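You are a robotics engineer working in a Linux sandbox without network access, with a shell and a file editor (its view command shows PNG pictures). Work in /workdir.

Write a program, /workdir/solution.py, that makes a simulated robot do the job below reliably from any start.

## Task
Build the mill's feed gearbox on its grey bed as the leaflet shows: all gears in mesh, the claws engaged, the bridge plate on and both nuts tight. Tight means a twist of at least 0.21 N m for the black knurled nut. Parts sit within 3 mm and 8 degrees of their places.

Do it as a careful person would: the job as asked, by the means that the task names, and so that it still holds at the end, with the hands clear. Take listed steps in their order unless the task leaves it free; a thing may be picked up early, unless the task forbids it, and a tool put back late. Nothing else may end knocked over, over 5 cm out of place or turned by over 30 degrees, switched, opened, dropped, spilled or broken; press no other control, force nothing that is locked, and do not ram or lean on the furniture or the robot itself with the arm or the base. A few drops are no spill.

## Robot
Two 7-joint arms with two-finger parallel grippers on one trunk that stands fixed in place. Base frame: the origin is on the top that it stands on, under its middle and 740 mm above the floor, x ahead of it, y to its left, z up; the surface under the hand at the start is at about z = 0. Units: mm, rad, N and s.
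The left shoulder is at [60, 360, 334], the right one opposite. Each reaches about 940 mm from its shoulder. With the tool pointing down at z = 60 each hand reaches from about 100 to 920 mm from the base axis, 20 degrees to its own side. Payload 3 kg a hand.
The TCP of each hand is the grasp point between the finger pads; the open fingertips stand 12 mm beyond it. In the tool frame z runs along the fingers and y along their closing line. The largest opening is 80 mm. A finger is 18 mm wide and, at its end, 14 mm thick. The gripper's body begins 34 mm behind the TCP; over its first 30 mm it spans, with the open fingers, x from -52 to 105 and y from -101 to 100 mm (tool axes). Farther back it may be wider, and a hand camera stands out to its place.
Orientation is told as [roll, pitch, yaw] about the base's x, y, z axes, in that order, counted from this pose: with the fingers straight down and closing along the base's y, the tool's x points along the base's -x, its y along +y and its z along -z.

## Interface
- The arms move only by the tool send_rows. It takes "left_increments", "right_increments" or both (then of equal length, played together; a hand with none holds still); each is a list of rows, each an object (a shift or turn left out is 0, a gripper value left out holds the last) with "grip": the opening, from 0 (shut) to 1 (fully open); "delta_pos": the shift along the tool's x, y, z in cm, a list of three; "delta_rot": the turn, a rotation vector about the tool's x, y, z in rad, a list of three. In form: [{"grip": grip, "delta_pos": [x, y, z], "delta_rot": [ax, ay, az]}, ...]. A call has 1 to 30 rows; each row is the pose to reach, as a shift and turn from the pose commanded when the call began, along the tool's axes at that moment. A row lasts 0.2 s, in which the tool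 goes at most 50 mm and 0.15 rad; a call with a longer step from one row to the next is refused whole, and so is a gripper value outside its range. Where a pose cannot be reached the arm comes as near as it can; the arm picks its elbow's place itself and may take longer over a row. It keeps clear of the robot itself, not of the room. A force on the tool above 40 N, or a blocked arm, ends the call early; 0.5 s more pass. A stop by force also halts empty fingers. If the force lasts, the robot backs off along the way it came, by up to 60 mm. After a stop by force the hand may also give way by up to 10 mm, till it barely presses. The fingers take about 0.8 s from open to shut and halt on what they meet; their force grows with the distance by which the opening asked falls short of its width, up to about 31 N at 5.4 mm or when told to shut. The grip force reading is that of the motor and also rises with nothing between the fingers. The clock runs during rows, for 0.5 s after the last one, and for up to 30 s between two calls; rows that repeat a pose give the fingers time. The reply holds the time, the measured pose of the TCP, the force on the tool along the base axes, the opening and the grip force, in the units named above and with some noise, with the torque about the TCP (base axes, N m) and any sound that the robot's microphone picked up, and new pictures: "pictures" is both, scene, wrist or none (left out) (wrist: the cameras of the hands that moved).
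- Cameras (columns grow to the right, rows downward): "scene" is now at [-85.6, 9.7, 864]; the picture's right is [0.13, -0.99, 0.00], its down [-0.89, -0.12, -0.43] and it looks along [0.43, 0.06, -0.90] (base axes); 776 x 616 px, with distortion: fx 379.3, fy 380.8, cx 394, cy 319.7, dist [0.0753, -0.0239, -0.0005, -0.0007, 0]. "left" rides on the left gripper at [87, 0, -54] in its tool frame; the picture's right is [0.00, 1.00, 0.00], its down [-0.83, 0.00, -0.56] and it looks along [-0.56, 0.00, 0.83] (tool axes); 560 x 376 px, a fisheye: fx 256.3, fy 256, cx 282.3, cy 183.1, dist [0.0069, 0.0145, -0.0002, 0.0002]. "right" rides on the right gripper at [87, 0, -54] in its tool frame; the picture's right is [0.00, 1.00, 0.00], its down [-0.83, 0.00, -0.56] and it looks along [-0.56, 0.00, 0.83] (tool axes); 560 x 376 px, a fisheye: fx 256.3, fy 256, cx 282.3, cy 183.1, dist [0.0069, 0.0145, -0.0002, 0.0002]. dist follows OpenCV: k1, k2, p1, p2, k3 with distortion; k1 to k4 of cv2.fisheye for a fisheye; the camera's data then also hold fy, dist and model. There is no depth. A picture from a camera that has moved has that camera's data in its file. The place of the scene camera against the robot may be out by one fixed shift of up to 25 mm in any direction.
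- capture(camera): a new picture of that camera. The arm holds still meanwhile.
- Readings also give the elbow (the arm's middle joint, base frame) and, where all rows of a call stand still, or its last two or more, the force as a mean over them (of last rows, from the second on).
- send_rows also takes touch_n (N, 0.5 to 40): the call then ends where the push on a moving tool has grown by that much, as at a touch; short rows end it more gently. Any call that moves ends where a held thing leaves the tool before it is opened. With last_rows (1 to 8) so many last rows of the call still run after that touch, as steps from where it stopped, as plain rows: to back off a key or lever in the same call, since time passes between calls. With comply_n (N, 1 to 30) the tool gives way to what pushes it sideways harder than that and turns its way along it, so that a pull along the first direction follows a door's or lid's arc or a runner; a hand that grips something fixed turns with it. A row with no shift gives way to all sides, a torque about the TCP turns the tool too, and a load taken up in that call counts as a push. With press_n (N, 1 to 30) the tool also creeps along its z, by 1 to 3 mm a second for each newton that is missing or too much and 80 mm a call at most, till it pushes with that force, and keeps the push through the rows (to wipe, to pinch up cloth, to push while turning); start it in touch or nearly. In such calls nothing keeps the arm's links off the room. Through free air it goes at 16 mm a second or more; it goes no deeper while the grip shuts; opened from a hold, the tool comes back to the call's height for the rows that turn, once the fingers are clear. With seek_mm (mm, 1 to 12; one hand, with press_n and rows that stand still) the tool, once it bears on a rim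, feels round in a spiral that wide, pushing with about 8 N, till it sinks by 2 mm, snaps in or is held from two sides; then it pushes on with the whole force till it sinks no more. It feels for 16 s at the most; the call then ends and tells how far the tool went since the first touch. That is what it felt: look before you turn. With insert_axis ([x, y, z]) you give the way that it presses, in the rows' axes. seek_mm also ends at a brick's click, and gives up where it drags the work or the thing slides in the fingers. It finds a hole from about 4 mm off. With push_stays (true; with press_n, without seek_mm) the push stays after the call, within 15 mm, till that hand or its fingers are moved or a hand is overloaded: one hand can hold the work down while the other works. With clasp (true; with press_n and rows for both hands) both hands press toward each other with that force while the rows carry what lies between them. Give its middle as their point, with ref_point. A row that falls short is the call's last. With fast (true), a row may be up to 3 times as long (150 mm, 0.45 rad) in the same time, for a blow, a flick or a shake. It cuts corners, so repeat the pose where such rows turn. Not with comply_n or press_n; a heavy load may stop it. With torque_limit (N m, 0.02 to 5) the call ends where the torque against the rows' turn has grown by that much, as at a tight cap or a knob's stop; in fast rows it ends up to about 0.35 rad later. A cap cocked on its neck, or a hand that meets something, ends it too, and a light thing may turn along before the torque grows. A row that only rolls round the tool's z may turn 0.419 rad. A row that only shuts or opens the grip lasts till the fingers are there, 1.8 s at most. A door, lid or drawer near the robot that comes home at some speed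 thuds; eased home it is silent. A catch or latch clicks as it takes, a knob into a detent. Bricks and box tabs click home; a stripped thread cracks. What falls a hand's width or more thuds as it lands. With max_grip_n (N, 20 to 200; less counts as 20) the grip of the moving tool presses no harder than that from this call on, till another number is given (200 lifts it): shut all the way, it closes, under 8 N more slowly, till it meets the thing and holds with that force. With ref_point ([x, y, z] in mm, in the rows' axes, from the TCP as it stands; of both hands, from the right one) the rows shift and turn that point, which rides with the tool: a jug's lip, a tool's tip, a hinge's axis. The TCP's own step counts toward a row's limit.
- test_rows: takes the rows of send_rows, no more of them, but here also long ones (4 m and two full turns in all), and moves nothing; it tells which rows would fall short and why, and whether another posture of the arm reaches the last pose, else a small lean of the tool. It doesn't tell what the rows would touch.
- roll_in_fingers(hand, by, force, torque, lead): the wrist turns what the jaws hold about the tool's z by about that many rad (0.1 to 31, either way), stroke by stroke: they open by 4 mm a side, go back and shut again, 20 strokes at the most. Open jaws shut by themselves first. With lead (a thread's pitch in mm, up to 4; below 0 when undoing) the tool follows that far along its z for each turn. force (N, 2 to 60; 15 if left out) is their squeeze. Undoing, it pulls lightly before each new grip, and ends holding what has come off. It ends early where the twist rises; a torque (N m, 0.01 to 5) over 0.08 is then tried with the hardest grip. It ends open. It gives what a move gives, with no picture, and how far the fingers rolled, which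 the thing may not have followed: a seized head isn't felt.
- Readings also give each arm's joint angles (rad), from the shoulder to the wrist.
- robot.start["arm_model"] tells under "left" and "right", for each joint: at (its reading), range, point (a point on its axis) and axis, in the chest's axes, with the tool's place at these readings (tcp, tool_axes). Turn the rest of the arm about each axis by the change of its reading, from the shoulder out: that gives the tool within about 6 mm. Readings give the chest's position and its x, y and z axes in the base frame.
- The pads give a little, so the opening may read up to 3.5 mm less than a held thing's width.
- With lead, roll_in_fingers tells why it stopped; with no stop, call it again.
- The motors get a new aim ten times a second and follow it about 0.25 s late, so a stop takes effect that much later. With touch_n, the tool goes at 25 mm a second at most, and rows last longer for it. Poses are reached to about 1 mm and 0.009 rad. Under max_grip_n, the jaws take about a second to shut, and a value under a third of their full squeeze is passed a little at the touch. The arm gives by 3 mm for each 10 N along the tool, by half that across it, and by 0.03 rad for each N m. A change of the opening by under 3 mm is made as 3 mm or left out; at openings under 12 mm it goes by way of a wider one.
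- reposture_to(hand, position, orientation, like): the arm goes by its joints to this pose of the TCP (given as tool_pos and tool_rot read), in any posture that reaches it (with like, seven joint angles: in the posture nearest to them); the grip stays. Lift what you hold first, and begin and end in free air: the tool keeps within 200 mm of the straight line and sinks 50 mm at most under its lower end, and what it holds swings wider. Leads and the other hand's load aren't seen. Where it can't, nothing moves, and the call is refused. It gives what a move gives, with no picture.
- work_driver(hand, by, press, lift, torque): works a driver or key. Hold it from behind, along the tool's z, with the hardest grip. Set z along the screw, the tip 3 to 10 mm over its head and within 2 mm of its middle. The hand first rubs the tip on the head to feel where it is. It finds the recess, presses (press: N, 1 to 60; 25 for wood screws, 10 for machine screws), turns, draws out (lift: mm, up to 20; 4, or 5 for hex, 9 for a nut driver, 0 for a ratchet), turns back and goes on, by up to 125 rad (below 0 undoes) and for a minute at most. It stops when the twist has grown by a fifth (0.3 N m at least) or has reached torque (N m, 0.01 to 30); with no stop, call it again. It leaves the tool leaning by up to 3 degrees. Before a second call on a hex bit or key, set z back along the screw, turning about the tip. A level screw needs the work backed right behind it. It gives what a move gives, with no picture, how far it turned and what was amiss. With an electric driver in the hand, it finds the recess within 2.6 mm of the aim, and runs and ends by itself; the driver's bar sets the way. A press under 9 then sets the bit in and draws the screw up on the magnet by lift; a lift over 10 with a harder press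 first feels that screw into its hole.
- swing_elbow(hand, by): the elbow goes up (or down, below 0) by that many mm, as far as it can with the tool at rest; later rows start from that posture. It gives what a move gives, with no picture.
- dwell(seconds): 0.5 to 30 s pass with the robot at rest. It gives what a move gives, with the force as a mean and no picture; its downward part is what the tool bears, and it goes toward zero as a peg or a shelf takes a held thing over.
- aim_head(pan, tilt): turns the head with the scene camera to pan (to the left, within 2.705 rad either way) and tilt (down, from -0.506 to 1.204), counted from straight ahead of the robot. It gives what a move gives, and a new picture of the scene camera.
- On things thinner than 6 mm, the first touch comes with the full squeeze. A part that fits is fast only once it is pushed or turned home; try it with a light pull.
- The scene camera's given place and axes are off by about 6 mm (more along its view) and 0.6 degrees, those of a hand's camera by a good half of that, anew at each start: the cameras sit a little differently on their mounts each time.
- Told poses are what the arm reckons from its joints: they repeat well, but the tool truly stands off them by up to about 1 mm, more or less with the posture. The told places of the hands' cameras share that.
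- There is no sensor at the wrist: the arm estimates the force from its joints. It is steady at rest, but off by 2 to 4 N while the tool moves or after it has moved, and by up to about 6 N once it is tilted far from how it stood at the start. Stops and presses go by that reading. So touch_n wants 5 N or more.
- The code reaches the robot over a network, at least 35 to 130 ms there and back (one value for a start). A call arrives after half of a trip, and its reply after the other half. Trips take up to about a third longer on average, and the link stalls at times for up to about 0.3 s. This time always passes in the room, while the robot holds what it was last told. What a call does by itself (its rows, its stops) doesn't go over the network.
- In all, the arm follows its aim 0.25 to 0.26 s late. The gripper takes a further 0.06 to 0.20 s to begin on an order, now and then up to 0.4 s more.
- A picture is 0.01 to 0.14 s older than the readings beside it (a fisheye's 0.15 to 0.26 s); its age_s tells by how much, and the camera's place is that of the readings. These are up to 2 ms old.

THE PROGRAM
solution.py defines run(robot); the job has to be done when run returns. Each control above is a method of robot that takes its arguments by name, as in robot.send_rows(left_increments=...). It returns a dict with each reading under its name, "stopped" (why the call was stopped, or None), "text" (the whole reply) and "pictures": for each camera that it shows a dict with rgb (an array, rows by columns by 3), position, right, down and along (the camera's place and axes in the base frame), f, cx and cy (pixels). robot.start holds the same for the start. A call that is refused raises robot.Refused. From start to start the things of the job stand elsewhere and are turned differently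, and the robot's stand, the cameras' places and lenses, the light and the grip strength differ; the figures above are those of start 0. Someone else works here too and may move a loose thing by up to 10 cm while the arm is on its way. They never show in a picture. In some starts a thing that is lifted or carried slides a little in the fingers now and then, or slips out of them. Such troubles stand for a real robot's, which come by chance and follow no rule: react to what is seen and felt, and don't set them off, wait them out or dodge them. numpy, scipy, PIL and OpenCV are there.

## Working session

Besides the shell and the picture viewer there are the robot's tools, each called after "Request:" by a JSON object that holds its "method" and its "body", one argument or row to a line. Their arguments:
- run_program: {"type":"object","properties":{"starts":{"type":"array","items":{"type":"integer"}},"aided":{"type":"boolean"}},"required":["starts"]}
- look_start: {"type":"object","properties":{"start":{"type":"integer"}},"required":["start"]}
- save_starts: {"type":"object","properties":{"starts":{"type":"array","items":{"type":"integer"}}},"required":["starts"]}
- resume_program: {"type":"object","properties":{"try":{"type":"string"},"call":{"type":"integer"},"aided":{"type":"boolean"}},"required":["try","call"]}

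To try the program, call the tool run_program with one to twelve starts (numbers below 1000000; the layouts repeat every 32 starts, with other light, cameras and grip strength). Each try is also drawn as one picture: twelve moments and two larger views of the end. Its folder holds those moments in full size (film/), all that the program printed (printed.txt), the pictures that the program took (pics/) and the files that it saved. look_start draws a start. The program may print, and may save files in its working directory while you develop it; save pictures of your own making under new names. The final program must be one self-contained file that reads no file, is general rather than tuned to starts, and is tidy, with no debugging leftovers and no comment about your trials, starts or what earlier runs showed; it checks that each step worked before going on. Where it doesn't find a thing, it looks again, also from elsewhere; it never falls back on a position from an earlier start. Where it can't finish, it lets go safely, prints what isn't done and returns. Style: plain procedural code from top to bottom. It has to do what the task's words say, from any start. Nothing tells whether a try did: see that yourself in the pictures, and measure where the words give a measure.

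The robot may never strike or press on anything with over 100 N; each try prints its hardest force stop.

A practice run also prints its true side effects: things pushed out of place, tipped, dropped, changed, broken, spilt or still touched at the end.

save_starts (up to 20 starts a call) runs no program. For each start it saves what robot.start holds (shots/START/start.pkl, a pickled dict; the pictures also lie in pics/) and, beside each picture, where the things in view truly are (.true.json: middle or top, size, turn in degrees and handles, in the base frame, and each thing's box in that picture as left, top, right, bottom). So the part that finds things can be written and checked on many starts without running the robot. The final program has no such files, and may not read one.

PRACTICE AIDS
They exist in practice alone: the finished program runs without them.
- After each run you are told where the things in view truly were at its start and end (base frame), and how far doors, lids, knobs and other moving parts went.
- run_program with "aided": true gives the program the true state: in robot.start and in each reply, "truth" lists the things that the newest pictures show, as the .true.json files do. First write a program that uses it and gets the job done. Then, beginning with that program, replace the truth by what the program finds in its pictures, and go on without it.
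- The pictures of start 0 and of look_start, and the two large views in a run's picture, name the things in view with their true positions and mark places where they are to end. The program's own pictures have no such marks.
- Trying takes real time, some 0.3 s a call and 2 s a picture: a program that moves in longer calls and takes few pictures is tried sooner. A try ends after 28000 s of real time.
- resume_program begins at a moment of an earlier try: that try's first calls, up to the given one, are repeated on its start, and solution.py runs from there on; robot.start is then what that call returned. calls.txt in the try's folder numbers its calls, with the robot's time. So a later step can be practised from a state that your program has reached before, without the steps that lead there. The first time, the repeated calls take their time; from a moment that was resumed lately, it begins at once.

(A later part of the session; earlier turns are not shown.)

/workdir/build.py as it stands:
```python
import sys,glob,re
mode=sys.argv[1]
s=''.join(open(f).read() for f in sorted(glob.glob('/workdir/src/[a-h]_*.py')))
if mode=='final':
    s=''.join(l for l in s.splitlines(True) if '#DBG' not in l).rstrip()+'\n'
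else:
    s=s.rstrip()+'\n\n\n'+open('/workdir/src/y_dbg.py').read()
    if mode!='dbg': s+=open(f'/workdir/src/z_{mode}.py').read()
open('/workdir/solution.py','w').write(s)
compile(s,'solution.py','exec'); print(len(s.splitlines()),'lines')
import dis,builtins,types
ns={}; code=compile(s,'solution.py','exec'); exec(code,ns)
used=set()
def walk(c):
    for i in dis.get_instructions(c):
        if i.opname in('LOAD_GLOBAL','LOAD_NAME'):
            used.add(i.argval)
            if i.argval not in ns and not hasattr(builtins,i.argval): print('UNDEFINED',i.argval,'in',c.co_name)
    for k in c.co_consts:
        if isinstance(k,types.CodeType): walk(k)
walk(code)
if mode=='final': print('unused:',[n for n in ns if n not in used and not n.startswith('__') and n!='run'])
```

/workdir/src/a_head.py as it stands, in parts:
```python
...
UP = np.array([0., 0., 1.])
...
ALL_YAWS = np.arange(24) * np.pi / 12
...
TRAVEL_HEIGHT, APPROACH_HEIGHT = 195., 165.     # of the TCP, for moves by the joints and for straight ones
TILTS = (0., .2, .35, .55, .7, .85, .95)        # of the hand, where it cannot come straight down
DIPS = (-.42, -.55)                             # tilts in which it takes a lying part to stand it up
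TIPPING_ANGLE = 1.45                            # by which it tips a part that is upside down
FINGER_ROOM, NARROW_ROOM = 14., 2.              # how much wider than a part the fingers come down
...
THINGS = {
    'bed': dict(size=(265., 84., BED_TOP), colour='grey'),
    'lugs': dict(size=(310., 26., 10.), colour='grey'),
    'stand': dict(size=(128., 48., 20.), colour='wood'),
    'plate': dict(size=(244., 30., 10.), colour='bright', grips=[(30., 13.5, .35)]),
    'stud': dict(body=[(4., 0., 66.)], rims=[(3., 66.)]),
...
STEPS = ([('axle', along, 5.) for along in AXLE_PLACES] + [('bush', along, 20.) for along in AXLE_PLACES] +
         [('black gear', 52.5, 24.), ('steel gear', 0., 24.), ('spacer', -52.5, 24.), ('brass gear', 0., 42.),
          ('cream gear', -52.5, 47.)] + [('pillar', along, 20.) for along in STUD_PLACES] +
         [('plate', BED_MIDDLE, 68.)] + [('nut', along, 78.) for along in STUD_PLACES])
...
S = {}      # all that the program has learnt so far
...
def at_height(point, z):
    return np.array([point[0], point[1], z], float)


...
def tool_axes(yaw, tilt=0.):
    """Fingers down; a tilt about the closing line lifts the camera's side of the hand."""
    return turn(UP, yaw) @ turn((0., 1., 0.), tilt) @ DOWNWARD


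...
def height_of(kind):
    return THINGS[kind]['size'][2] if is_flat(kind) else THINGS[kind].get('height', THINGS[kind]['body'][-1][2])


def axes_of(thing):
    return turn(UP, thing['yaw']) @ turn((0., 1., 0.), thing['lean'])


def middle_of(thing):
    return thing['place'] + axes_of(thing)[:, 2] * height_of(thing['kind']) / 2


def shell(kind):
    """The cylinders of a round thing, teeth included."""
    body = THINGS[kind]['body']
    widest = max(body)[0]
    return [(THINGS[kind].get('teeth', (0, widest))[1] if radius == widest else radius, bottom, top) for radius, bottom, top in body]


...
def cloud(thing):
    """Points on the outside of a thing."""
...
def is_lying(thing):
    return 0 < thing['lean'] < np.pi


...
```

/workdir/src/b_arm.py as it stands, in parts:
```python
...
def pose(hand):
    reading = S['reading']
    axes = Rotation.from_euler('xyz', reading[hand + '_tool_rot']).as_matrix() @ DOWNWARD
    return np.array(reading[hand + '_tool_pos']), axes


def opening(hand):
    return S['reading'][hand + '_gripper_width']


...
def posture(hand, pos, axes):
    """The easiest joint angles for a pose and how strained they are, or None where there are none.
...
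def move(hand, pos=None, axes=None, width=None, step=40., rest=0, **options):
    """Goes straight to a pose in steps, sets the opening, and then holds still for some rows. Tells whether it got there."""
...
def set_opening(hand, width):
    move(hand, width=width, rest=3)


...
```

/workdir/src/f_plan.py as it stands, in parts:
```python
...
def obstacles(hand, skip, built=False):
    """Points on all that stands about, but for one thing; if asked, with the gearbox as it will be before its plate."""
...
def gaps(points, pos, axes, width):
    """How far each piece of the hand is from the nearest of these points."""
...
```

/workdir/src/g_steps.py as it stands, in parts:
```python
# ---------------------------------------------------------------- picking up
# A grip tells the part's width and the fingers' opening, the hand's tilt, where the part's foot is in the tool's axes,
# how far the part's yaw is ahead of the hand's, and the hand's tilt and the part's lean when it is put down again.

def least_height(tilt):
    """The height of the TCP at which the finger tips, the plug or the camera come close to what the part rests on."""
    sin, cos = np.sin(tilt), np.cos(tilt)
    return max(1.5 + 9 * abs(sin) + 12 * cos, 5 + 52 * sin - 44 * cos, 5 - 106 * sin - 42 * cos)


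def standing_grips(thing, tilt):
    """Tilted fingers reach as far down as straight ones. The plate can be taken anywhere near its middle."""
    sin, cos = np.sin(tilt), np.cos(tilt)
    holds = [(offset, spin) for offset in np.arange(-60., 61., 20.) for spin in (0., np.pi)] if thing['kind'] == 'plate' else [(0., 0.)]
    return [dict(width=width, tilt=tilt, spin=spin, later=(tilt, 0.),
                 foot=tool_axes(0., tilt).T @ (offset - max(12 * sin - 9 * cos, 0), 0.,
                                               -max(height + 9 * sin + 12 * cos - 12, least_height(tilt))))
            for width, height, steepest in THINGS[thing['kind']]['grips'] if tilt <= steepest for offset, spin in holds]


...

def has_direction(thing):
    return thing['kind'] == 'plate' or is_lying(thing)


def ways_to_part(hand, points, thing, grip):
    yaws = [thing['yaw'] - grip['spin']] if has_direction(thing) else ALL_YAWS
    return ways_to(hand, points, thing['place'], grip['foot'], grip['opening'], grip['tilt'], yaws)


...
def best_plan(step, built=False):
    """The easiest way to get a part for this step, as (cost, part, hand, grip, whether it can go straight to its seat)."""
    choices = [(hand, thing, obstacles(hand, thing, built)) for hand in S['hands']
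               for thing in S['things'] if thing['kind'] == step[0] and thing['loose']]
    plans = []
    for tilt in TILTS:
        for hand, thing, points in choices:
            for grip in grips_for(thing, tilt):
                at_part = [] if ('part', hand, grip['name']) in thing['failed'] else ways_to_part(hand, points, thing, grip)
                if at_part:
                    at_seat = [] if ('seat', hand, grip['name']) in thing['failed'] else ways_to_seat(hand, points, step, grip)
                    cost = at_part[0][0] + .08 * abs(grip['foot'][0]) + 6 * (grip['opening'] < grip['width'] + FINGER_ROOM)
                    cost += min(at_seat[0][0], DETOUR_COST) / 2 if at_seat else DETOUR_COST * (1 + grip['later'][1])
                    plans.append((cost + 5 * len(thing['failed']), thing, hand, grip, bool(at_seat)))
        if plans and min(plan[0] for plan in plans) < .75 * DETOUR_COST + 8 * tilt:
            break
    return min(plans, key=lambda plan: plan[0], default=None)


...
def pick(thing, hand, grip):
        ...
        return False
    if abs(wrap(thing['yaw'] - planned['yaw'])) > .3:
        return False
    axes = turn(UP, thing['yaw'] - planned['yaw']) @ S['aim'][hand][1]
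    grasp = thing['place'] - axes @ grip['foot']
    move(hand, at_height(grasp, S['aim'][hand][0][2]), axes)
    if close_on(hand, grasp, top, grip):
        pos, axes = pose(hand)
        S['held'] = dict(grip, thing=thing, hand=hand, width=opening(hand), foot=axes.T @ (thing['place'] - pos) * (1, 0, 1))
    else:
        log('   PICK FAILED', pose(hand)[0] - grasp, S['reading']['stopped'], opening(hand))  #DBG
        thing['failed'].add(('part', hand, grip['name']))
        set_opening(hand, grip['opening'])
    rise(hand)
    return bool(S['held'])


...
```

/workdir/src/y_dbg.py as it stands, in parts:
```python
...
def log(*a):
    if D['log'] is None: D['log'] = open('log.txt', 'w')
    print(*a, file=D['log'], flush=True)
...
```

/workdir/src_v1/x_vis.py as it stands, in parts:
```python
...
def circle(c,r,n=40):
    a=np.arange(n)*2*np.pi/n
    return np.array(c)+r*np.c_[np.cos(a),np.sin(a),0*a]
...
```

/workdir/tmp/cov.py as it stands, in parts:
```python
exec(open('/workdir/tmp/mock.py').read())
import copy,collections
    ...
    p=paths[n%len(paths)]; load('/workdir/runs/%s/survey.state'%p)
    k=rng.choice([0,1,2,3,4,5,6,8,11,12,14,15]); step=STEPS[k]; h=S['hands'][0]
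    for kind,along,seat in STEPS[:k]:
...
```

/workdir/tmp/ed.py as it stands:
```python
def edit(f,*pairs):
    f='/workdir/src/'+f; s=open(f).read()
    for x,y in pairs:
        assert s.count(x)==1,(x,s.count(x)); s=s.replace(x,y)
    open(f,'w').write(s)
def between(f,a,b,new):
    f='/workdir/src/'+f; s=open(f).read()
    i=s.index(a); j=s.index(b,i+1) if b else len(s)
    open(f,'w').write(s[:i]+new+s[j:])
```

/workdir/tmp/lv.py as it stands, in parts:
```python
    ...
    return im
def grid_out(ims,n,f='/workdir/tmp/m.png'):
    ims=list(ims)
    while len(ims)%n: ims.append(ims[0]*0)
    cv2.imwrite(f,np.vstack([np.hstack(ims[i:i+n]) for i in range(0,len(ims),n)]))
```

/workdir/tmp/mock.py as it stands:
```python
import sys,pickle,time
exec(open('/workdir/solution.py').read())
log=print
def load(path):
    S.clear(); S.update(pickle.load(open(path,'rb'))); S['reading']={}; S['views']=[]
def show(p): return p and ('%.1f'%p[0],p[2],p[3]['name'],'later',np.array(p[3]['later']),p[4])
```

```bash
cd /workdir && cat > tmp/e1.py <<'E'
exec(open('/workdir/tmp/ed.py').read())
between('g_steps.py','# A grip tells','def least_height','''
def make_grip(width, tilt, foot, later, spin=0., askew=0.):
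    """A grip tells the part's width, the hand's tilt, where the part's foot is in the tool's axes, the hand's tilt and
    the part's lean when it is put down again, how far the part's yaw is ahead of the hand's once the fingers are shut,
    and by how much the fingers turn the part as they shut."""
    return dict(width=width, tilt=tilt, foot=foot, later=later, spin=spin, askew=askew)


''')
between('g_steps.py','    return [dict(width=width, tilt=tilt, spin=spin, later=(tilt, 0.),','def has_direction','''    return [make_grip(width, tilt, tool_axes(0., tilt).T @ (offset - max(12 * sin - 9 * cos, 0), 0.,
                                                            -max(height + 9 * sin + 12 * cos - 12, least_height(tilt))), (tilt, 0.), spin)
            for width, height, steepest in THINGS[thing['kind']]['grips'] if tilt <= steepest for offset, spin in holds]


def lying_grips(thing, tilt):
    """A lying part is taken by its sides or its ends, if need be askew. With its camera dipped toward the part's top
    the hand can stand the part up; else it can only lay it elsewhere."""
    shape, lean, length = THINGS[thing['kind']], thing['lean'], height_of(thing['kind'])
    girth, height, _ = max(shape['grips'])
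    sides = [(girth, length, along, way) for along in {min(height, length - 4), max(min(height, length - 4) - 25, length / 2)}
             for way in (0., np.pi)]
    ends = [(length, girth, length / 2, way) for way in (-np.pi / 2, np.pi / 2)]
    holds = [(width, along, spin, askew, tilt, (tilt, lean)) for width, across, along, spin in sides + ends
             for askew in (0., .3, -.3, .6, -.6) if abs(askew) < .6 * np.arctan2(across, width)]
    if tilt == 0:
        holds += [(girth, min(height, length - 4), np.pi, 0., dip, (lean + dip, 0.)) for dip in DIPS]
    grips = []
    for width, along, spin, askew, hand_tilt, later in holds:
        reach = axes_of(thing)[:, 2] * along
        lift = max(least_height(hand_tilt) - shape['lying'][0] - reach[2], max(shell(thing['kind']))[0] - 28, 0)
        if lift < 11 + 2 * abs(hand_tilt):
            foot = tool_axes(thing['yaw'] - spin + askew, hand_tilt).T @ -(reach + lift * UP)
            grips.append(make_grip(width, hand_tilt, foot, later, spin, askew))
    return grips


def upturned_grips(thing, tilt):
    """A steeply tilted hand can tip a part that is upside down onto its side; else it can only put it elsewhere."""
    radius, bottom, top = max(shell(thing['kind']))
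    height = height_of(thing['kind'])
    foot = (-max(12 * np.sin(tilt) - 9 * np.cos(tilt), 0), 0., height - max(height - (bottom + top) / 2 + 3, least_height(tilt)))
    later = (tilt - TIPPING_ANGLE, np.pi / 2) if tilt > .8 else (tilt, np.pi)
    return [make_grip(2 * radius - .5, tilt, tool_axes(0., tilt).T @ foot, later)]


def grips_for(thing, tilt):
    """All grips in that tilt, with the fingers' opening and a name.
    Where the hand cannot choose its yaw, the fingers may come down barely opened."""
    grips = (lying_grips if is_lying(thing) else upturned_grips if thing['lean'] else standing_grips)(thing, tilt)
    rooms = (FINGER_ROOM, NARROW_ROOM) if has_direction(thing) else (FINGER_ROOM,)
    return [dict(grip, opening=grip['width'] / np.cos(grip['askew']) + 18 * np.tan(abs(grip['askew'])) + room, narrow=room < FINGER_ROOM,
                 name=(grip['tilt'], grip['spin'], grip['askew'], grip['width'] + room, round(grip['foot'][0])))
            for grip in grips for room in rooms]


''')
edit('g_steps.py',
("[thing['yaw'] - grip['spin']] if has_direction(thing)","[thing['yaw'] - grip['spin'] + grip['askew']] if has_direction(thing)"),
("+ 6 * (grip['opening'] < grip['width'] + FINGER_ROOM)","+ 6 * grip['narrow'] + 10 * abs(grip['askew'])"),
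("""        S['held'] = dict(grip, thing=thing, hand=hand, width=opening(hand), foot=axes.T @ (thing['place'] - pos) * (1, 0, 1))
""","""        foot = axes.T @ (thing['place'] - pos)
        foot[1] = 0. if grip['askew'] else grip['foot'][1]
        S['held'] = dict(grip, thing=thing, hand=hand, width=opening(hand), foot=foot)
"""))
E
python3 tmp/e1.py && python3 build.py dbg && sed -i 's/k=rng.choice(\[0,1,2,3,4,5,6,8,11,12,14,15\])/k=rng.choice([2,2,2,5,5,5,6,8,12,12,15,15])/; s/print(p,step\[0\],mid.round(),.*/print(p,step[0],mid.round(),"yaw %.2f lean %.2f"%(yaw,lean),[(int(a),b) for a,b in near]); pickle.dump((dict(S),k),open("tmp\/fail%d.pkl"%n,"wb"))/' tmp/cov.py && rm -f tmp/fail*.pkl && python3 tmp/cov.py 200
```

```text
1568 lines
032_start70 axle [277. 314.   0.] yaw 0.81 lean 1.57 [(6, 'stand'), (19, 'pillar')]
032_start71 nut [ 176. -149.    0.] yaw 2.88 lean 3.14 [(2, 'bed'), (16, 'lugs')]
033_start66 spacer [ 366. -413.    0.] yaw -0.85 lean 1.57 [(137, 'nut'), (138, 'brass gear')]
032_start69 bush [628.  90.   0.] yaw 3.01 lean 1.67 [(253, 'plate'), (265, 'black gear')]
032_start70 axle [150. 315.   0.] yaw 1.34 lean 1.57 [(23, 'stand'), (124, 'bed')]
032_start68 spacer [ 416. -466.    0.] yaw -0.45 lean 1.57 [(174, 'brass gear'), (278, 'lugs')]
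032_start70 axle [179. 315.   0.] yaw 1.76 lean 1.57 [(3, 'stand'), (99, 'lugs')]
033_start33 axle [190. 314.   0.] yaw 1.61 lean 1.57 [(8, 'stand'), (124, 'pillar')]
032_start71 axle [ 89. 264.   0.] yaw -3.04 lean 1.57 [(7, 'stand'), (104, 'nut')]
032_start71 axle [ -5. 228.   0.] yaw -0.71 lean 1.57 [(8, 'stand'), (154, 'bush')]
032_start71 axle [151. 253.   0.] yaw -2.06 lean 1.57 [(43, 'stand'), (65, 'nut')]
032_start71 spacer [471. -90.   0.] yaw 0.67 lean 1.57 [(74, 'cream gear'), (104, 'plate')]
032_start69 black gear [ 521. -158.    0.] yaw -0.80 lean 1.81 [(134, 'plate'), (137, 'spacer')]
032_start71 nut [ 160. -216.    0.] yaw -2.05 lean 3.14 [(62, 'lugs'), (70, 'bed')]
033_start33 axle [ 90. 223.   0.] yaw 2.97 lean 1.57 [(16, 'stand'), (128, 'pillar')]
033_start67 axle [288. 140.   0.] yaw 1.98 lean 1.57 [(4, 'stand'), (17, 'lugs')]
[(('axle', 'direct'), 8), (('axle', 'none'), 9), (('axle', 'relay'), 31), (('black gear', 'direct'), 7), (('black gear', 'none'), 1), (('black gear', 'relay'), 10), (('bush', 'direct'), 22), (('bush', 'none'), 1), (('bush', 'relay'), 27), (('bush', 'stand'), 1), (('nut', 'none'), 2), (('nut', 'relay'), 19), (('nut', 'stand'), 3), (('nut', 'tip'), 14), (('pillar', 'direct'), 14), (('pillar', 'relay'), 19), (('spacer', 'none'), 3), (('spacer', 'relay'), 5), (('spacer', 'stand'), 4)]
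none 16 of 200 227.4797818660736
```

```bash
cd /workdir && cat > tmp/why.py <<'E'
exec(open('/workdir/tmp/mock.py').read())
import glob
ims=[]
for f in sorted(glob.glob('/workdir/tmp/fail*.pkl'),key=lambda f:int(f.split('fail')[1][:-4])):
    st,k=pickle.load(open(f,'rb')); S.clear(); S.update(st)
    th=[t for t in S['things'] if t['kind']==STEPS[k][0] and t['loose']][0]
    c=middle_of(th); im=np.full((300,300,3),255,np.uint8)
    P=obstacles('right',th); P=P[np.argsort(P[:,2])]
    def px(p): return (int(150-(p[1]-c[1])*.9),int(150-(p[0]-c[0])*.9))
    for p in P[(np.abs(P[:,:2]-c[:2])<170).all(1)]:
        col=cv2.applyColorMap(np.uint8([[min(p[2]*2,255)]]),cv2.COLORMAP_JET)[0,0]
        cv2.circle(im,px(p),2,[int(x) for x in col],-1)
    for p in cloud(th): cv2.circle(im,px(p),1,(0,0,0),-1)
    best=[]
    for hand in S['hands']:
        pts=obstacles(hand,th)
        for tilt in TILTS:
            for g in grips_for(th,tilt):
                for yaw in ([th['yaw']-g['spin']+g['askew']] if has_direction(th) else ALL_YAWS):
                    axes=tool_axes(yaw,g['tilt']); pos=th['place']-axes@g['foot']
                    if posture(hand,pos,axes) and posture(hand,at_height(pos,165),axes):
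                        r=np.minimum(gaps(pts,pos,axes,g['opening']),gaps(pts,at_height(pos,165),axes,80.)); best.append((r.min(),r.argmin(),hand,g['name']))
    b=max(best,default=None,key=lambda e:e[0]); print(f[13:],th['kind'],c.round(),len(best),b)
    cv2.putText(im,f[17:-4]+' '+th['kind'],(3,14),0,.5,(0,0,0)); im[:,-1]=0; im[-1]=0; ims.append(im)
while len(ims)%4: ims.append(ims[0]*0)
cv2.imwrite('/workdir/tmp/m.png',np.vstack([np.hstack(ims[i:i+4]) for i in range(0,len(ims),4)]))
E
python3 tmp/why.py
```

```text
fail5.pkl axle [277. 314.   5.] 280 (np.float32(-0.19442749), np.int64(0), 'left', (0.85, 0.0, 0.6, 12.0, 26))
fail13.pkl nut [ 176. -149.    8.] 221 (np.float32(-4.0462604), np.int64(0), 'left', (0.7, 0.0, 0.0, 43.1, 1))
fail15.pkl spacer [ 366. -413.   12.] 228 (np.float32(-5.103528), np.int64(0), 'left', (0.95, -1.5707963267948966, 0.3, 25.0, -10))
fail32.pkl bush [628.  90.  10.] 466 (np.float32(-16.78608), np.int64(2), 'right', (0.85, 0.0, -0.6, 30.0, 20))
fail40.pkl axle [150. 315.   5.] 206 (np.float32(-8.514022), np.int64(5), 'right', (0.7, 1.5707963267948966, 0.0, 90.0, -7))
fail59.pkl spacer [ 416. -466.   12.] 198 (np.float32(-2.0968552), np.int64(0), 'right', (0.55, -1.5707963267948966, 0.3, 37.0, -5))
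fail61.pkl axle [179. 315.   5.] 220 (np.float32(-3.8031511), np.int64(1), 'left', (0.85, 1.5707963267948966, 0.0, 90.0, -8))
fail70.pkl axle [190. 314.   5.] 220 (np.float32(-2.5545254), np.int64(5), 'left', (0.7, 3.141592653589793, 0.6, 24.0, -47))
fail90.pkl axle [ 89. 264.   5.] 262 (np.float32(-10.31834), np.int64(4), 'left', (0.85, -1.5707963267948966, 0.0, 90.0, -8))
fail104.pkl axle [ -5. 228.   5.] 280 (np.float32(-1.225697), np.int64(0), 'left', (0.7, 1.5707963267948966, 0.0, 90.0, -7))
fail125.pkl axle [151. 253.   5.] 270 (np.float32(-2.2049866), np.int64(5), 'left', (0.7, 0.0, 0.6, 24.0, 17))
fail132.pkl spacer [471. -90.  12.] 434 (np.float32(-2.2020435), np.int64(0), 'left', (0.95, 3.141592653589793, -0.3, 38.0, -14))
fail144.pkl black gear [ 521. -158.   17.] 612 (np.float32(-0.709795), np.int64(0), 'left', (0.95, 3.141592653589793, 0.6, 26.0, -10))
fail146.pkl nut [ 160. -216.    8.] 197 (np.float32(-1.5622482), np.int64(3), 'left', (0.55, 0.0, 0.0, 43.1, 0))
fail168.pkl axle [ 90. 223.   5.] 282 (np.float32(-2.4986649), np.int64(5), 'left', (0.7, -1.5707963267948966, 0.0, 90.0, -7))
fail191.pkl axle [288. 140.   5.] 432 (np.float32(-2.0927658), np.int64(0), 'left', (0.2, -1.5707963267948966, 0.0, 78.0, -2))
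```

View /workdir/tmp/m.png

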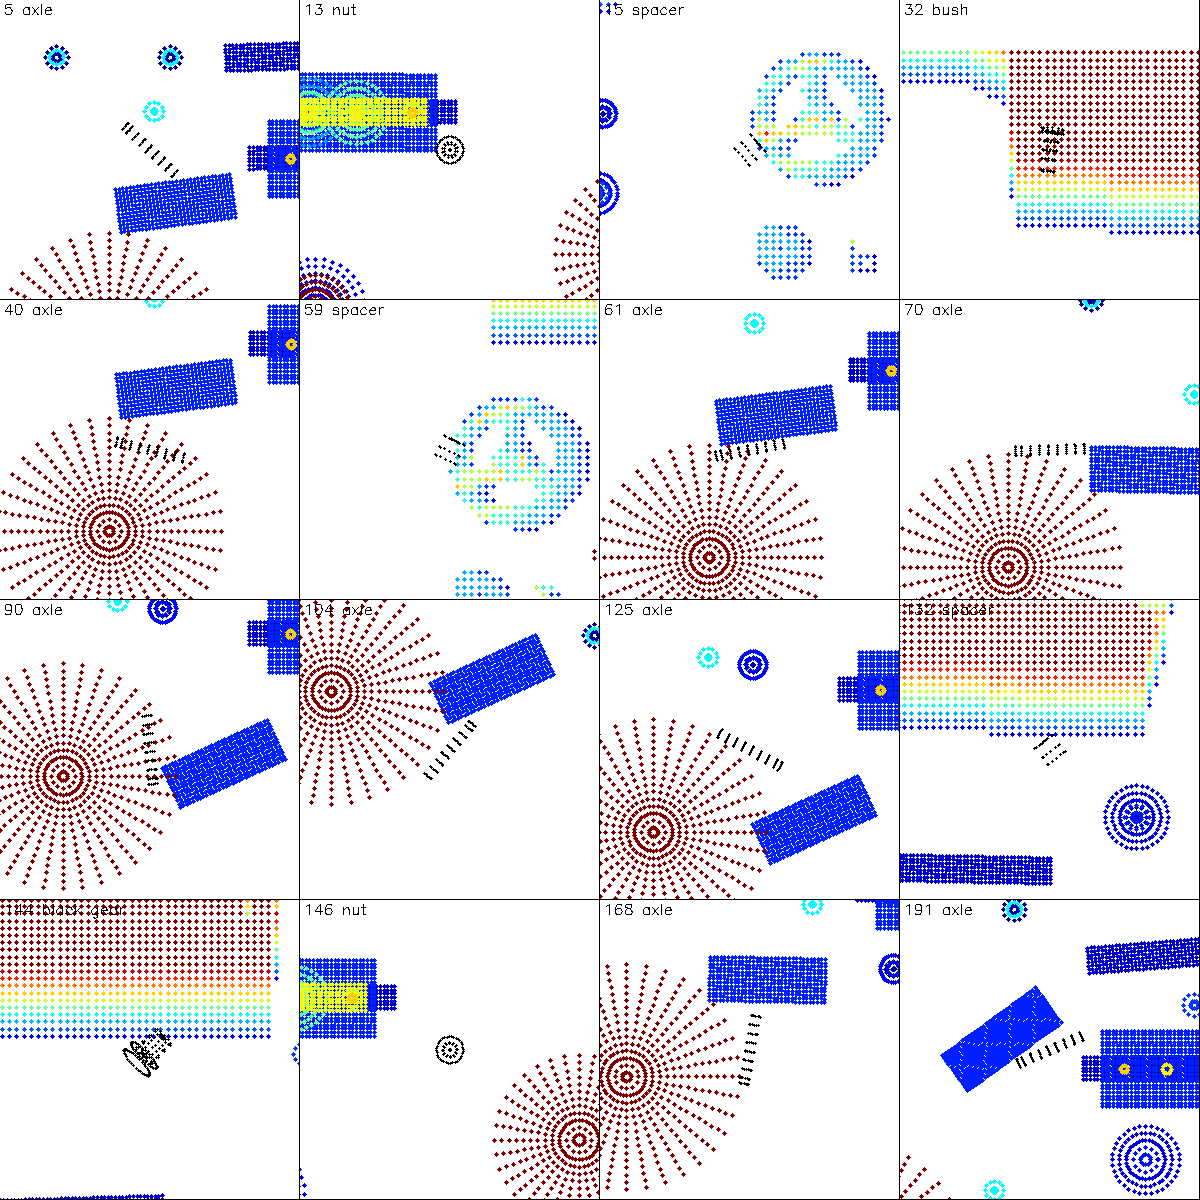

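```bash
cd /workdir && cat > src/z_drop.py <<'E'
_rise = rise
RNG = np.random.default_rng()
P_DROP = .45
def rise(hand, z=APPROACH_HEIGHT):
    held = S['held']
    if held and not held.get('judged'):
        held['judged'] = True
        thing = held['thing']
        if not thing.get('was_dropped') and RNG.random() < P_DROP:
            thing['was_dropped'] = True
            pos = S['aim'][hand][0]
            up = RNG.uniform(15, 110)
            log('LET FALL', thing['kind'], 'from %.0f' % up)
            move(hand, at_height(pos, pos[2] + up))
            S['held'] = None
            set_opening(hand, held['width'] + 4)
            S['held'] = held
            set_opening(hand, 0.)
    _rise(hand, z)
E
python3 build.py drop; cat > tmp/g.sh <<'E'
for d in "$@"; do echo == $d; grep -E "LET FALL|DROPPED|CANDIDATE|FAILED|TOUCHED|MOVED|put down|refused|ON PIN|turned|STOP|SOUND|SLID|PLATE|lean [1-9].* cost" $d/log.txt | grep -v "it sank and bears" | sed 's/; the commanded pose.*//' | cut -c1-190; done
E
```

```text
1587 lines
```

Request:
{"method": "run_program", "body": {
  "starts": [72,73,74],
  "aided": true
}}

```text
start 72: the program ran to its end; ended at 1017 s after 742 calls; force stops 0; side effects: none; picture: runs/034_start72/film.png
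truly, at the start (base frame, mm): steel axle middle [245.0, 212.0, 44.0], turned -74.0 degrees; flanged bush middle [407.0, 309.0, 24.0], turned 87.0 degrees; steel axle middle [256.0, 173.0, 44.0], turned -74.0 degrees; flanged bush middle [344.0, -40.0, 24.0], turned 12.0 degrees; steel axle middle [267.0, 135.0, 44.0], turned -74.0 degrees; flanged bush middle [348.0, 39.0, 24.0], turned -84.0 degrees; black gear middle [205.0, -295.0, 21.0], turned 140.0 degrees; steel gear middle [468.0, -334.0, 12.0], turned -59.0 degrees; brass gear middle [310.0, -295.0, 12.0], turned 65.0 degrees; short spacer middle [207.0, 12.0, 12.0], turned 64.0 degrees; cream gear middle [443.0, -211.0, 9.0], turned -52.0 degrees; blue pillar middle [111.0, 93.0, 24.0], turned -34.0 degrees; blue pillar middle [426.0, 195.0, 24.0], turned 22.0 degrees; bridge plate middle [429.0, -13.0, 5.0], turned -101.0 degrees; black knurled nut middle [95.0, 9.0, 9.0], turned 117.0 degrees; black knurled nut middle [142.0, -92.0, 9.0], turned 92.0 degrees
truly, at the end (base frame, mm): steel axle middle [267.0, -95.0, 43.0], turned -134.0 degrees; flanged bush middle [267.0, 10.0, 44.0], turned 57.0 degrees; steel axle middle [267.0, -42.0, 43.0], turned -88.0 degrees; flanged bush middle [331.0, 15.0, 10.0], turned 7.0 degrees; steel axle middle [267.0, 10.0, 43.0], turned -74.0 degrees; flanged bush middle [267.0, -42.0, 44.0], turned 0.0 degrees; black gear middle [205.0, -295.0, 21.0], turned 140.0 degrees; steel gear middle [468.0, -334.0, 12.0], turned -59.0 degrees; brass gear middle [310.0, -295.0, 12.0], turned 65.0 degrees; short spacer middle [207.0, 12.0, 12.0], turned 64.0 degrees; cream gear middle [443.0, -211.0, 9.0], turned -52.0 degrees; blue pillar middle [111.0, 93.0, 24.0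], turned -34.0 degrees; blue pillar middle [426.0, 195.0, 24.0], turned 22.0 degrees; bridge plate middle [429.0, -13.0, 5.0], turned -101.0 degrees; black knurled nut middle [95.0, 9.0, 9.0], turned 117.0 degrees; black knurled nut middle [142.0, -92.0, 9.0], turned 92.0 degrees
Stopped: the bush could not be set in. Not done: bush, black gear, steel gear, spacer, brass gear, cream gear, pillar, pillar, plate, nut, nut.

start 73: the program ran to its end; ended at 557 s after 363 calls; force stops 0; side effects: none; picture: runs/034_start73/film.png
truly, at the start (base frame, mm): steel axle middle [228.0, 281.0, 44.0], turned -105.0 degrees; flanged bush middle [110.0, 211.0, 24.0], turned 157.0 degrees; steel axle middle [218.0, 242.0, 44.0], turned -105.0 degrees; flanged bush middle [384.0, 293.0, 24.0], turned 147.0 degrees; steel axle middle [207.0, 204.0, 44.0], turned -105.0 degrees; flanged bush middle [364.0, 379.0, 24.0], turned 77.0 degrees; black gear middle [191.0, 103.0, 21.0], turned -172.0 degrees; steel gear middle [331.0, -199.0, 12.0], turned 98.0 degrees; brass gear middle [128.0, -217.0, 12.0], turned -163.0 degrees; short spacer middle [179.0, -45.0, 12.0], turned -112.0 degrees; cream gear middle [462.0, -220.0, 9.0], turned 5.0 degrees; blue pillar middle [541.0, 319.0, 24.0], turned 75.0 degrees; blue pillar middle [359.0, -77.0, 24.0], turned -32.0 degrees; bridge plate middle [460.0, 0.0, 5.0], turned -107.0 degrees; black knurled nut middle [364.0, 123.0, 9.0], turned -169.0 degrees; black knurled nut middle [360.0, 208.0, 9.0], turned -118.0 degrees
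truly, at the end (base frame, mm): steel axle middle [228.0, 280.0, 44.0], turned -105.0 degrees; flanged bush middle [110.0, 211.0, 24.0], turned 157.0 degrees; steel axle middle [218.0, 242.0, 44.0], turned -105.0 degrees; flanged bush middle [384.0, 293.0, 24.0], turned 147.0 degrees; steel axle middle [205.0, 205.0, 44.0], turned -105.0 degrees; flanged bush middle [364.0, 379.0, 24.0], turned 77.0 degrees; black gear middle [191.0, 103.0, 21.0], turned -172.0 degrees; steel gear middle [331.0, -199.0, 12.0], turned 98.0 degrees; brass gear middle [128.0, -217.0, 12.0], turned -163.0 degrees; short spacer middle [179.0, -45.0, 12.0], turned -112.0 degrees; cream gear middle [462.0, -220.0, 9.0], turned 5.0 degrees; blue pillar middle [541.0, 319.0, 24.0], turned 75.0 degrees; blue pillar middle [359.0, -77.0, 24.0], turned -32.0 degrees; bridge plate middle [460.0, 0.0, 5.0], turned -107.0 degrees; black knurled nut middle [364.0, 123.0, 9.0], turned -169.0 degrees; black knurled nut middle [360.0, 208.0, 9.0], turned -118.0 degrees
Stopped: the axle was not found again. Not done: axle, axle, axle, bush, bush, bush, black gear, steel gear, spacer, brass gear, cream gear, pillar, pillar, plate, nut, nut.

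start 74: the program ran to its end; ended at 490 s after 367 calls; force stops 0; side effects: none; picture: runs/034_start74/film.png
truly, at the start (base frame, mm): steel axle middle [267.0, 214.0, 44.0], turned -113.0 degrees; flanged bush middle [336.0, -23.0, 24.0], turned -61.0 degrees; steel axle middle [251.0, 178.0, 44.0], turned -113.0 degrees; flanged bush middle [168.0, 132.0, 24.0], turned 55.0 degrees; steel axle middle [235.0, 141.0, 44.0], turned -113.0 degrees; flanged bush middle [391.0, 185.0, 24.0], turned -151.0 degrees; black gear middle [115.0, -57.0, 21.0], turned -157.0 degrees; steel gear middle [295.0, -242.0, 12.0], turned -107.0 degrees; brass gear middle [478.0, -137.0, 12.0], turned 172.0 degrees; short spacer middle [407.0, -340.0, 12.0], turned -166.0 degrees; cream gear middle [442.0, -253.0, 9.0], turned -39.0 degrees; blue pillar middle [95.0, 53.0, 24.0], turned 177.0 degrees; blue pillar middle [442.0, 184.0, 24.0], turned 101.0 degrees; bridge plate middle [402.0, -21.0, 5.0], turned -87.0 degrees; black knurled nut middle [419.0, 271.0, 9.0], turned 97.0 degrees; black knurled nut middle [481.0, -27.0, 9.0], turned -78.0 degrees
truly, at the end (base frame, mm): steel axle middle [267.0, 214.0, 44.0], turned -113.0 degrees; flanged bush middle [336.0, -23.0, 24.0], turned -61.0 degrees; steel axle middle [251.0, 177.0, 44.0], turned -113.0 degrees; flanged bush middle [168.0, 132.0, 24.0], turned 55.0 degrees; steel axle middle [235.0, 141.0, 44.0], turned -114.0 degrees; flanged bush middle [391.0, 185.0, 24.0], turned -151.0 degrees; black gear middle [115.0, -57.0, 21.0], turned -157.0 degrees; steel gear middle [295.0, -242.0, 12.0], turned -107.0 degrees; brass gear middle [478.0, -137.0, 12.0], turned 172.0 degrees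; short spacer middle [407.0, -340.0, 12.0], turned -166.0 degrees; cream gear middle [442.0, -253.0, 9.0], turned -39.0 degrees; blue pillar middle [95.0, 53.0, 24.0], turned 177.0 degrees; blue pillar middle [442.0, 184.0, 24.0], turned 101.0 degrees; bridge plate middle [402.0, -21.0, 5.0], turned -87.0 degrees; black knurled nut middle [419.0, 271.0, 9.0], turned 97.0 degrees; black knurled nut middle [481.0, -27.0, 9.0], turned -78.0 degrees
Stopped: the axle was not found again. Not done: axle, axle, axle, bush, bush, bush, black gear, steel gear, spacer, brass gear, cream gear, pillar, pillar, plate, nut, nut.
```

```bash
cd /workdir; bash tmp/g.sh runs/034_start7{2,3,4} | cut -c1-170 | head -120
```

```text
== runs/034_start72
LET FALL bush from 63
DROPPED bush [342.7  -40.27  62.5 ] 288.6 None
   CANDIDATE 0 bush [342.7  -40.27   0.  ] 1.38 [343.5  -40.87  23.5 ] lean 0.00 yaw 0.00 truly [([343.0, -41.0, 24.0], 0)]
   STOP send_rows stopped in row 4 (right hand): the held thing left the tool
DROPPED bush [342.4 -41.  122.7] 326.1 stopped in row 4 (right hand): the held thing left the tool
   CANDIDATE 0 bush [342.4 -41.    0. ] 0.49 [320.1  -4.6  23.5] lean 0.00 yaw 0.00 truly [([325.0, 12.0, 10.0], 96), ([349.0, 49.0, 24.0], 0)]
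   CANDIDATE 1 bush [324.    -0.35   0.  ] 1.26 [324.6   12.45  10.26] lean 1.67 yaw 1.49 truly [([325.0, 12.0, 10.0], 96), ([349.0, 49.0, 24.0], 0)]
LET FALL bush from 103
DROPPED bush [348.66  47.57 102.9 ] 400.7 None
   CANDIDATE 0 bush [348.66  47.57   0.  ] 1.41 [349.56  48.37  23.5 ] lean 0.00 yaw 0.00 truly [([350.0, 48.0, 24.0], 0)]
('bush', -52.5, 20.0) left (0.55, 1.5707963267948966, 0.0, 61.0, -2) [322.73 -10.85  12.7 ] lean 1.67 cost 62.9 False t 456.2
   TOUCHED 0.0 [ 0.4  -0.35  9.77] stopped in row 8 (left hand): the force on the tool changed by as much as was asked
   TOUCHED 0.9 [-0.4   1.05 10.47] stopped in row 7 (left hand): the force on the tool changed by as much as was asked
   TOUCHED -0.9 [ 0.6  -0.45  9.97] stopped in row 8 (left hand): the force on the tool changed by as much as was asked
   TOUCHED 1.8 [-0.5   1.65 10.67] stopped in row 7 (left hand): the force on the tool changed by as much as was asked
   TOUCHED -1.8 [ 0.2  -2.45 10.17] stopped in row 7 (left hand): the force on the tool changed by as much as was asked
   PICK FAILED [ 0.2  -1.25 13.57] None 61.0
('bush', -52.5, 20.0) right (0.55, 1.5707963267948966, 0.0, 61.0, -2) [323.13 -11.25  12.7 ] lean 1.67 cost 67.9 False t 490.3
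   TOUCHED 0.0 [-0.3   0.35 10.37] stopped in row 8 (right hand): the force on the tool changed by as much as was asked
   TOUCHED 0.9 [ 0.    1.15 10.07] stopped in row 8 (right hand): the force on the tool changed by as much as was asked
   TOUCHED -0.9 [ 0.3  -1.05  9.87] stopped in row 7 (right hand): the force on the tool changed by as much as was asked
   TOUCHED 1.8 [ 0.4   1.45 10.07] stopped in row 8 (right hand): the force on the tool changed by as much as was asked
   TOUCHED -1.8 [ 0.1  -2.25 10.07] stopped in row 7 (right hand): the force on the tool changed by as much as was asked
   PICK FAILED [-0.9  -1.95 14.37] None 61.0
('bush', -52.5, 20.0) left (0.7, 1.5707963267948966, 0.0, 61.0, -2) [323.13 -11.75  12.7 ] lean 1.67 cost 74.0 False t 526.5
   TOUCHED 0.0 [0.2  0.05 8.72] stopped in row 8 (left hand): the force on the tool changed by as much as was asked
   TOUCHED 0.9 [0.5  0.35 8.12] stopped in row 8 (left hand): the force on the tool changed by as much as was asked
   TOUCHED -0.9 [ 0.   -0.55  8.72] stopped in row 8 (left hand): the force on the tool changed by as much as was asked
   TOUCHED 1.8 [-0.2   1.75  8.82] stopped in row 8 (left hand): the force on the tool changed by as much as was asked
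   TOUCHED -1.8 [-0.7  -1.95  9.42] stopped in row 8 (left hand): the force on the tool changed by as much as was asked
   PICK FAILED [-0.9  -2.05 13.82] None 61.0
('bush', -52.5, 20.0) right (0.7, 1.5707963267948966, 0.0, 61.0, -2) [323.33 -11.25  12.7 ] lean 1.67 cost 78.8 False t 562.8
   TOUCHED 0.0 [-0.1   0.95  9.22] stopped in row 8 (right hand): the force on the tool changed by as much as was asked
   TOUCHED 0.9 [ 1.1  -0.15  8.72] stopped in row 8 (right hand): the force on the tool changed by as much as was asked
   TOUCHED -0.9 [-0.9  -1.15 10.02] stopped in row 7 (right hand): the force on the tool changed by as much as was asked
   TOUCHED 1.8 [0.4  1.95 8.92] stopped in row 8 (right hand): the force on the tool changed by as much as was asked
   TOUCHED -1.8 [-0.3  -2.25  9.52] stopped in row 7 (right hand): the force on the tool changed by as much as was asked
   PICK FAILED [-0.2  -2.25 13.92] None 61.0
('bush', -52.5, 20.0) left (0.85, 1.5707963267948966, 0.0, 61.0, -3) [322.83 -11.65  12.7 ] lean 1.67 cost 86.6 False t 600.0
   TOUCHED 0.0 [ 0.4  -0.35  7.42] stopped in row 9 (left hand): the force on the tool changed by as much as was asked
   TOUCHED 0.9 [-0.3   1.35  8.42] stopped in row 8 (left hand): the force on the tool changed by as much as was asked
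   TOUCHED -0.9 [ 0.5  -1.05  7.62] stopped in row 8 (left hand): the force on the tool changed by as much as was asked
   TOUCHED 1.8 [-0.4   1.95  8.42] stopped in row 8 (left hand): the force on the tool changed by as much as was asked
   TOUCHED -1.8 [-0.2  -1.75  8.22] stopped in row 8 (left hand): the force on the tool changed by as much as was asked
   PICK FAILED [-0.3  -1.65 12.62] None 61.0
('bush', -52.5, 20.0) right (0.85, 1.5707963267948966, 0.0, 61.0, -3) [323.23 -11.35  12.7 ] lean 1.67 cost 91.4 False t 638.0
   TOUCHED 0.0 [-0.5   0.85  8.72] stopped in row 8 (right hand): the force on the tool changed by as much as was asked
   TOUCHED 0.9 [0.9  0.25 7.42] stopped in row 9 (right hand): the force on the tool changed by as much as was asked
   TOUCHED -0.9 [-0.8  -1.05  9.02] stopped in row 8 (right hand): the force on the tool changed by as much as was asked
   TOUCHED 1.8 [0.   2.35 8.62] stopped in row 8 (right hand): the force on the tool changed by as much as was asked
   TOUCHED -1.8 [ 0.5  -2.15  7.72] stopped in row 9 (right hand): the force on the tool changed by as much as was asked
   PICK FAILED [ 0.4  -2.45 11.82] None 61.0
('bush', -52.5, 20.0) left (0.55, 1.5707963267948966, 0.0, 49.0, -2) [323.23 -11.35  12.7 ] lean 1.67 cost 98.0 False t 676.5
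   TOUCHED 0.0 [-0.   -0.35  9.87] stopped in row 8 (left hand): the force on the tool changed by as much as was asked
   TOUCHED 0.9 [0.2  1.15 9.77] stopped in row 7 (left hand): the force on the tool changed by as much as was asked
   TOUCHED -0.9 [ 0.2  -1.35  9.97] stopped in row 7 (left hand): the force on the tool changed by as much as was asked
   TOUCHED 1.8 [-0.5   1.85 10.47] stopped in row 7 (left hand): the force on the tool changed by as much as was asked
   TOUCHED -1.8 [ 0.4  -2.25 14.17] stopped in row 6 (left hand): the force on the tool changed by as much as was asked
   PICK FAILED [-0.3  -1.15 18.47] None 49.0
('bush', -52.5, 20.0) right (0.55, 1.5707963267948966, 0.0, 49.0, -2) [323.03 -11.25  12.7 ] lean 1.67 cost 103.4 False t 713.6
   TOUCHED 0.0 [-0.1   0.45 10.57] stopped in row 8 (right hand): the force on the tool changed by as much as was asked
   TOUCHED 0.9 [ 0.1   0.65 10.47] stopped in row 7 (right hand): the force on the tool changed by as much as was asked
   TOUCHED -0.9 [ 0.2  -0.95 10.37] stopped in row 7 (right hand): the force on the tool changed by as much as was asked
   TOUCHED 1.8 [ 0.    1.55 10.57] stopped in row 8 (right hand): the force on the tool changed by as much as was asked
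   TOUCHED -1.8 [ 0.3  -1.45 14.07] stopped in row 7 (right hand): the force on the tool changed by as much as was asked
   PICK FAILED [-0.3  -1.65 17.57] None 49.0
('bush', -52.5, 20.0) left (0.7, 1.5707963267948966, 0.0, 49.0, -2) [322.33  -9.75  12.7 ] lean 1.67 cost 110.0 False t 750.7
   TOUCHED 0.0 [ 0.7  -0.75  9.42] stopped in row 8 (left hand): the force on the tool changed by as much as was asked
   TOUCHED 0.9 [-0.1   0.65 10.02] stopped in row 7 (left hand): the force on the tool changed by as much as was asked
   TOUCHED -0.9 [ 0.1  -0.45 10.12] stopped in row 7 (left hand): the force on the tool changed by as much as was asked
   TOUCHED 1.8 [0.5  2.15 9.72] stopped in row 7 (left hand): the force on the tool changed by as much as was asked
   TOUCHED -1.8 [-0.8  -2.05 14.02] stopped in row 6 (left hand): the force on the tool changed by as much as was asked
   PICK FAILED [-1.1  -1.35 18.42] None 49.0
('bush', -52.5, 20.0) right (0.7, 1.5707963267948966, 0.0, 49.0, -2) [321.9   -9.55  12.7 ] lean 1.67 cost 116.5 False t 785.9
   TOUCHED 0.0 [-0.3  -0.15 10.42] stopped in row 7 (right hand): the force on the tool changed by as much as was asked
   TOUCHED 0.9 [ 0.1   1.05 10.12] stopped in row 8 (right hand): the force on the tool changed by as much as was asked
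   TOUCHED -0.9 [ 0.   -0.55 10.22] stopped in row 7 (right hand): the force on the tool changed by as much as was asked
   TOUCHED 1.8 [0.6  1.85 9.82] stopped in row 8 (right hand): the force on the tool changed by as much as was asked
   TOUCHED -1.8 [ 0.2  -2.65 14.42] stopped in row 6 (right hand): the force on the tool changed by as much as was asked
   PICK FAILED [ 0.1  -2.75 17.62] None 49.0
('bush', -52.5, 20.0) left (0.85, 1.5707963267948966, 0.0, 49.0, -3) [321.9   -8.25  12.7 ] lean 1.67 cost 123.7 False t 822.4
   TOUCHED 0.0 [-0.2  -0.25  9.72] stopped in row 8 (left hand): the force on the tool changed by as much as was asked
   TOUCHED 0.9 [0.   0.75 9.72] stopped in row 8 (left hand): the force on the tool changed by as much as was asked
   TOUCHED -0.9 [ 0.7  -0.45  8.92] stopped in row 7 (left hand): the force on the tool changed by as much as was asked
   TOUCHED 1.8 [0.   1.95 9.62] stopped in row 8 (left hand): the force on the tool changed by as much as was asked
   TOUCHED -1.8 [-0.9  -1.95 10.82] stopped in row 8 (left hand): the force on the tool changed by as much as was asked
   PICK FAILED [-1.   -1.95 14.22] None 49.0
('bush', -52.5, 20.0) right (0.85, 1.5707963267948966, 0.0, 49.0, -3) [322.    -7.45  12.7 ] lean 1.67 cost 128.6 False t 861.5
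   TOUCHED 0.0 [0.1  0.15 8.92] stopped in row 8 (right hand): the force on the tool changed by as much as was asked
   TOUCHED 0.9 [0.1  1.15 9.12] stopped in row 8 (right hand): the force on the tool changed by as much as was asked
   TOUCHED -0.9 [-0.4  -1.15  9.42] stopped in row 7 (right hand): the force on the tool changed by as much as was asked
   TOUCHED 1.8 [0.7  1.25 7.92] stopped in row 9 (right hand): the force on the tool changed by as much as was asked
   TOUCHED -1.8 [-1.2  -0.85 10.22] stopped in row 8 (right hand): the force on the tool changed by as much as was asked
   PICK FAILED [-0.1  -1.65 14.02] None 49.0
('bush', -52.5, 20.0) left (0.55, 1.5707963267948966, 0.0, 61.0, -2) [323.28  -6.72  12.7 ] lean 1.67 cost 64.3 False t 899.3
   refused left [145.7 852.6 379.9] [327.    16.35 195.  ] [-1.37 -0.18 -0.02  2.15 -0.01  1.17  0.  ] [-0.43  0.35  1.24  2.28  0.01  1.18  0.7 ] it found no way there; 
   TOUCHED 0.0 [-0.1  -0.15 11.77] stopped in row 7 (left hand): the force on the tool changed by as much as was asked
   TOUCHED 0.9 [ 0.    0.75 11.87] stopped in row 7 (left hand): the force on the tool changed by as much as was asked
   TOUCHED -0.9 [-0.1  -1.25 11.97] stopped in row 7 (left hand): the force on the tool changed by as much as was asked
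   TOUCHED 1.8 [ 0.6   1.95 11.17] stopped in row 7 (left hand): the force on the tool changed by as much as was asked
   TOUCHED -1.8 [ 0.2  -1.45 11.57] stopped in row 7 (left hand): the force on the tool changed by as much as was asked
   PICK FAILED [-0.7  -1.05 16.07] None 61.0
('bush', -52.5, 20.0) right (0.55, 1.5707963267948966, 0.0, 61.0, -2) [324.54  -7.01  12.7 ] lean 1.67 cost 70.6 False t 941.5
   TOUCHED 0.0 [ 0.9   0.25 11.77] stopped in row 7 (right hand): the force on the tool changed by as much as was asked
   TOUCHED 0.9 [-0.7   0.45 12.87] stopped in row 7 (right hand): the force on the tool changed by as much as was asked
   TOUCHED -0.9 [ 0.   -0.85 12.17] stopped in row 7 (right hand): the force on the tool changed by as much as was asked
   TOUCHED 1.8 [ 1.2   1.75 11.47] stopped in row 7 (right hand): the force on the tool changed by as much as was asked
   TOUCHED -1.8 [-0.7  -1.65 12.67] stopped in row 6 (right hand): the force on the tool changed by as much as was asked
   PICK FAILED [-0.7  -1.85 16.57] None 61.0
('bush', -52.5, 20.0) left (0.7, 1.5707963267948966, 0.0, 61.0, -2) [324.04  -7.21  12.7 ] lean 1.67 cost 77.3 False t 978.0
   TOUCHED 0.0 [ 0.5  -0.15  9.22] stopped in row 8 (left hand): the force on the tool changed by as much as was asked
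   TOUCHED 0.9 [0.3  0.85 9.22] stopped in row 8 (left hand): the force on the tool changed by as much as was asked
   TOUCHED -0.9 [-0.7  -1.05 10.12] stopped in row 7 (left hand): the force on the tool changed by as much as was asked
   TOUCHED 1.8 [0.7  2.05 8.82] stopped in row 8 (left hand): the force on the tool changed by as much as was asked
   TOUCHED -1.8 [-0.3  -2.25 10.12] stopped in row 8 (left hand): the force on the tool changed by as much as was asked
   PICK FAILED [-1.   -1.15 13.32] None 61.0
== runs/034_start73
LET FALL axle from 103
DROPPED axle [206.72 203.66 108.3 ] 164.3 None
```

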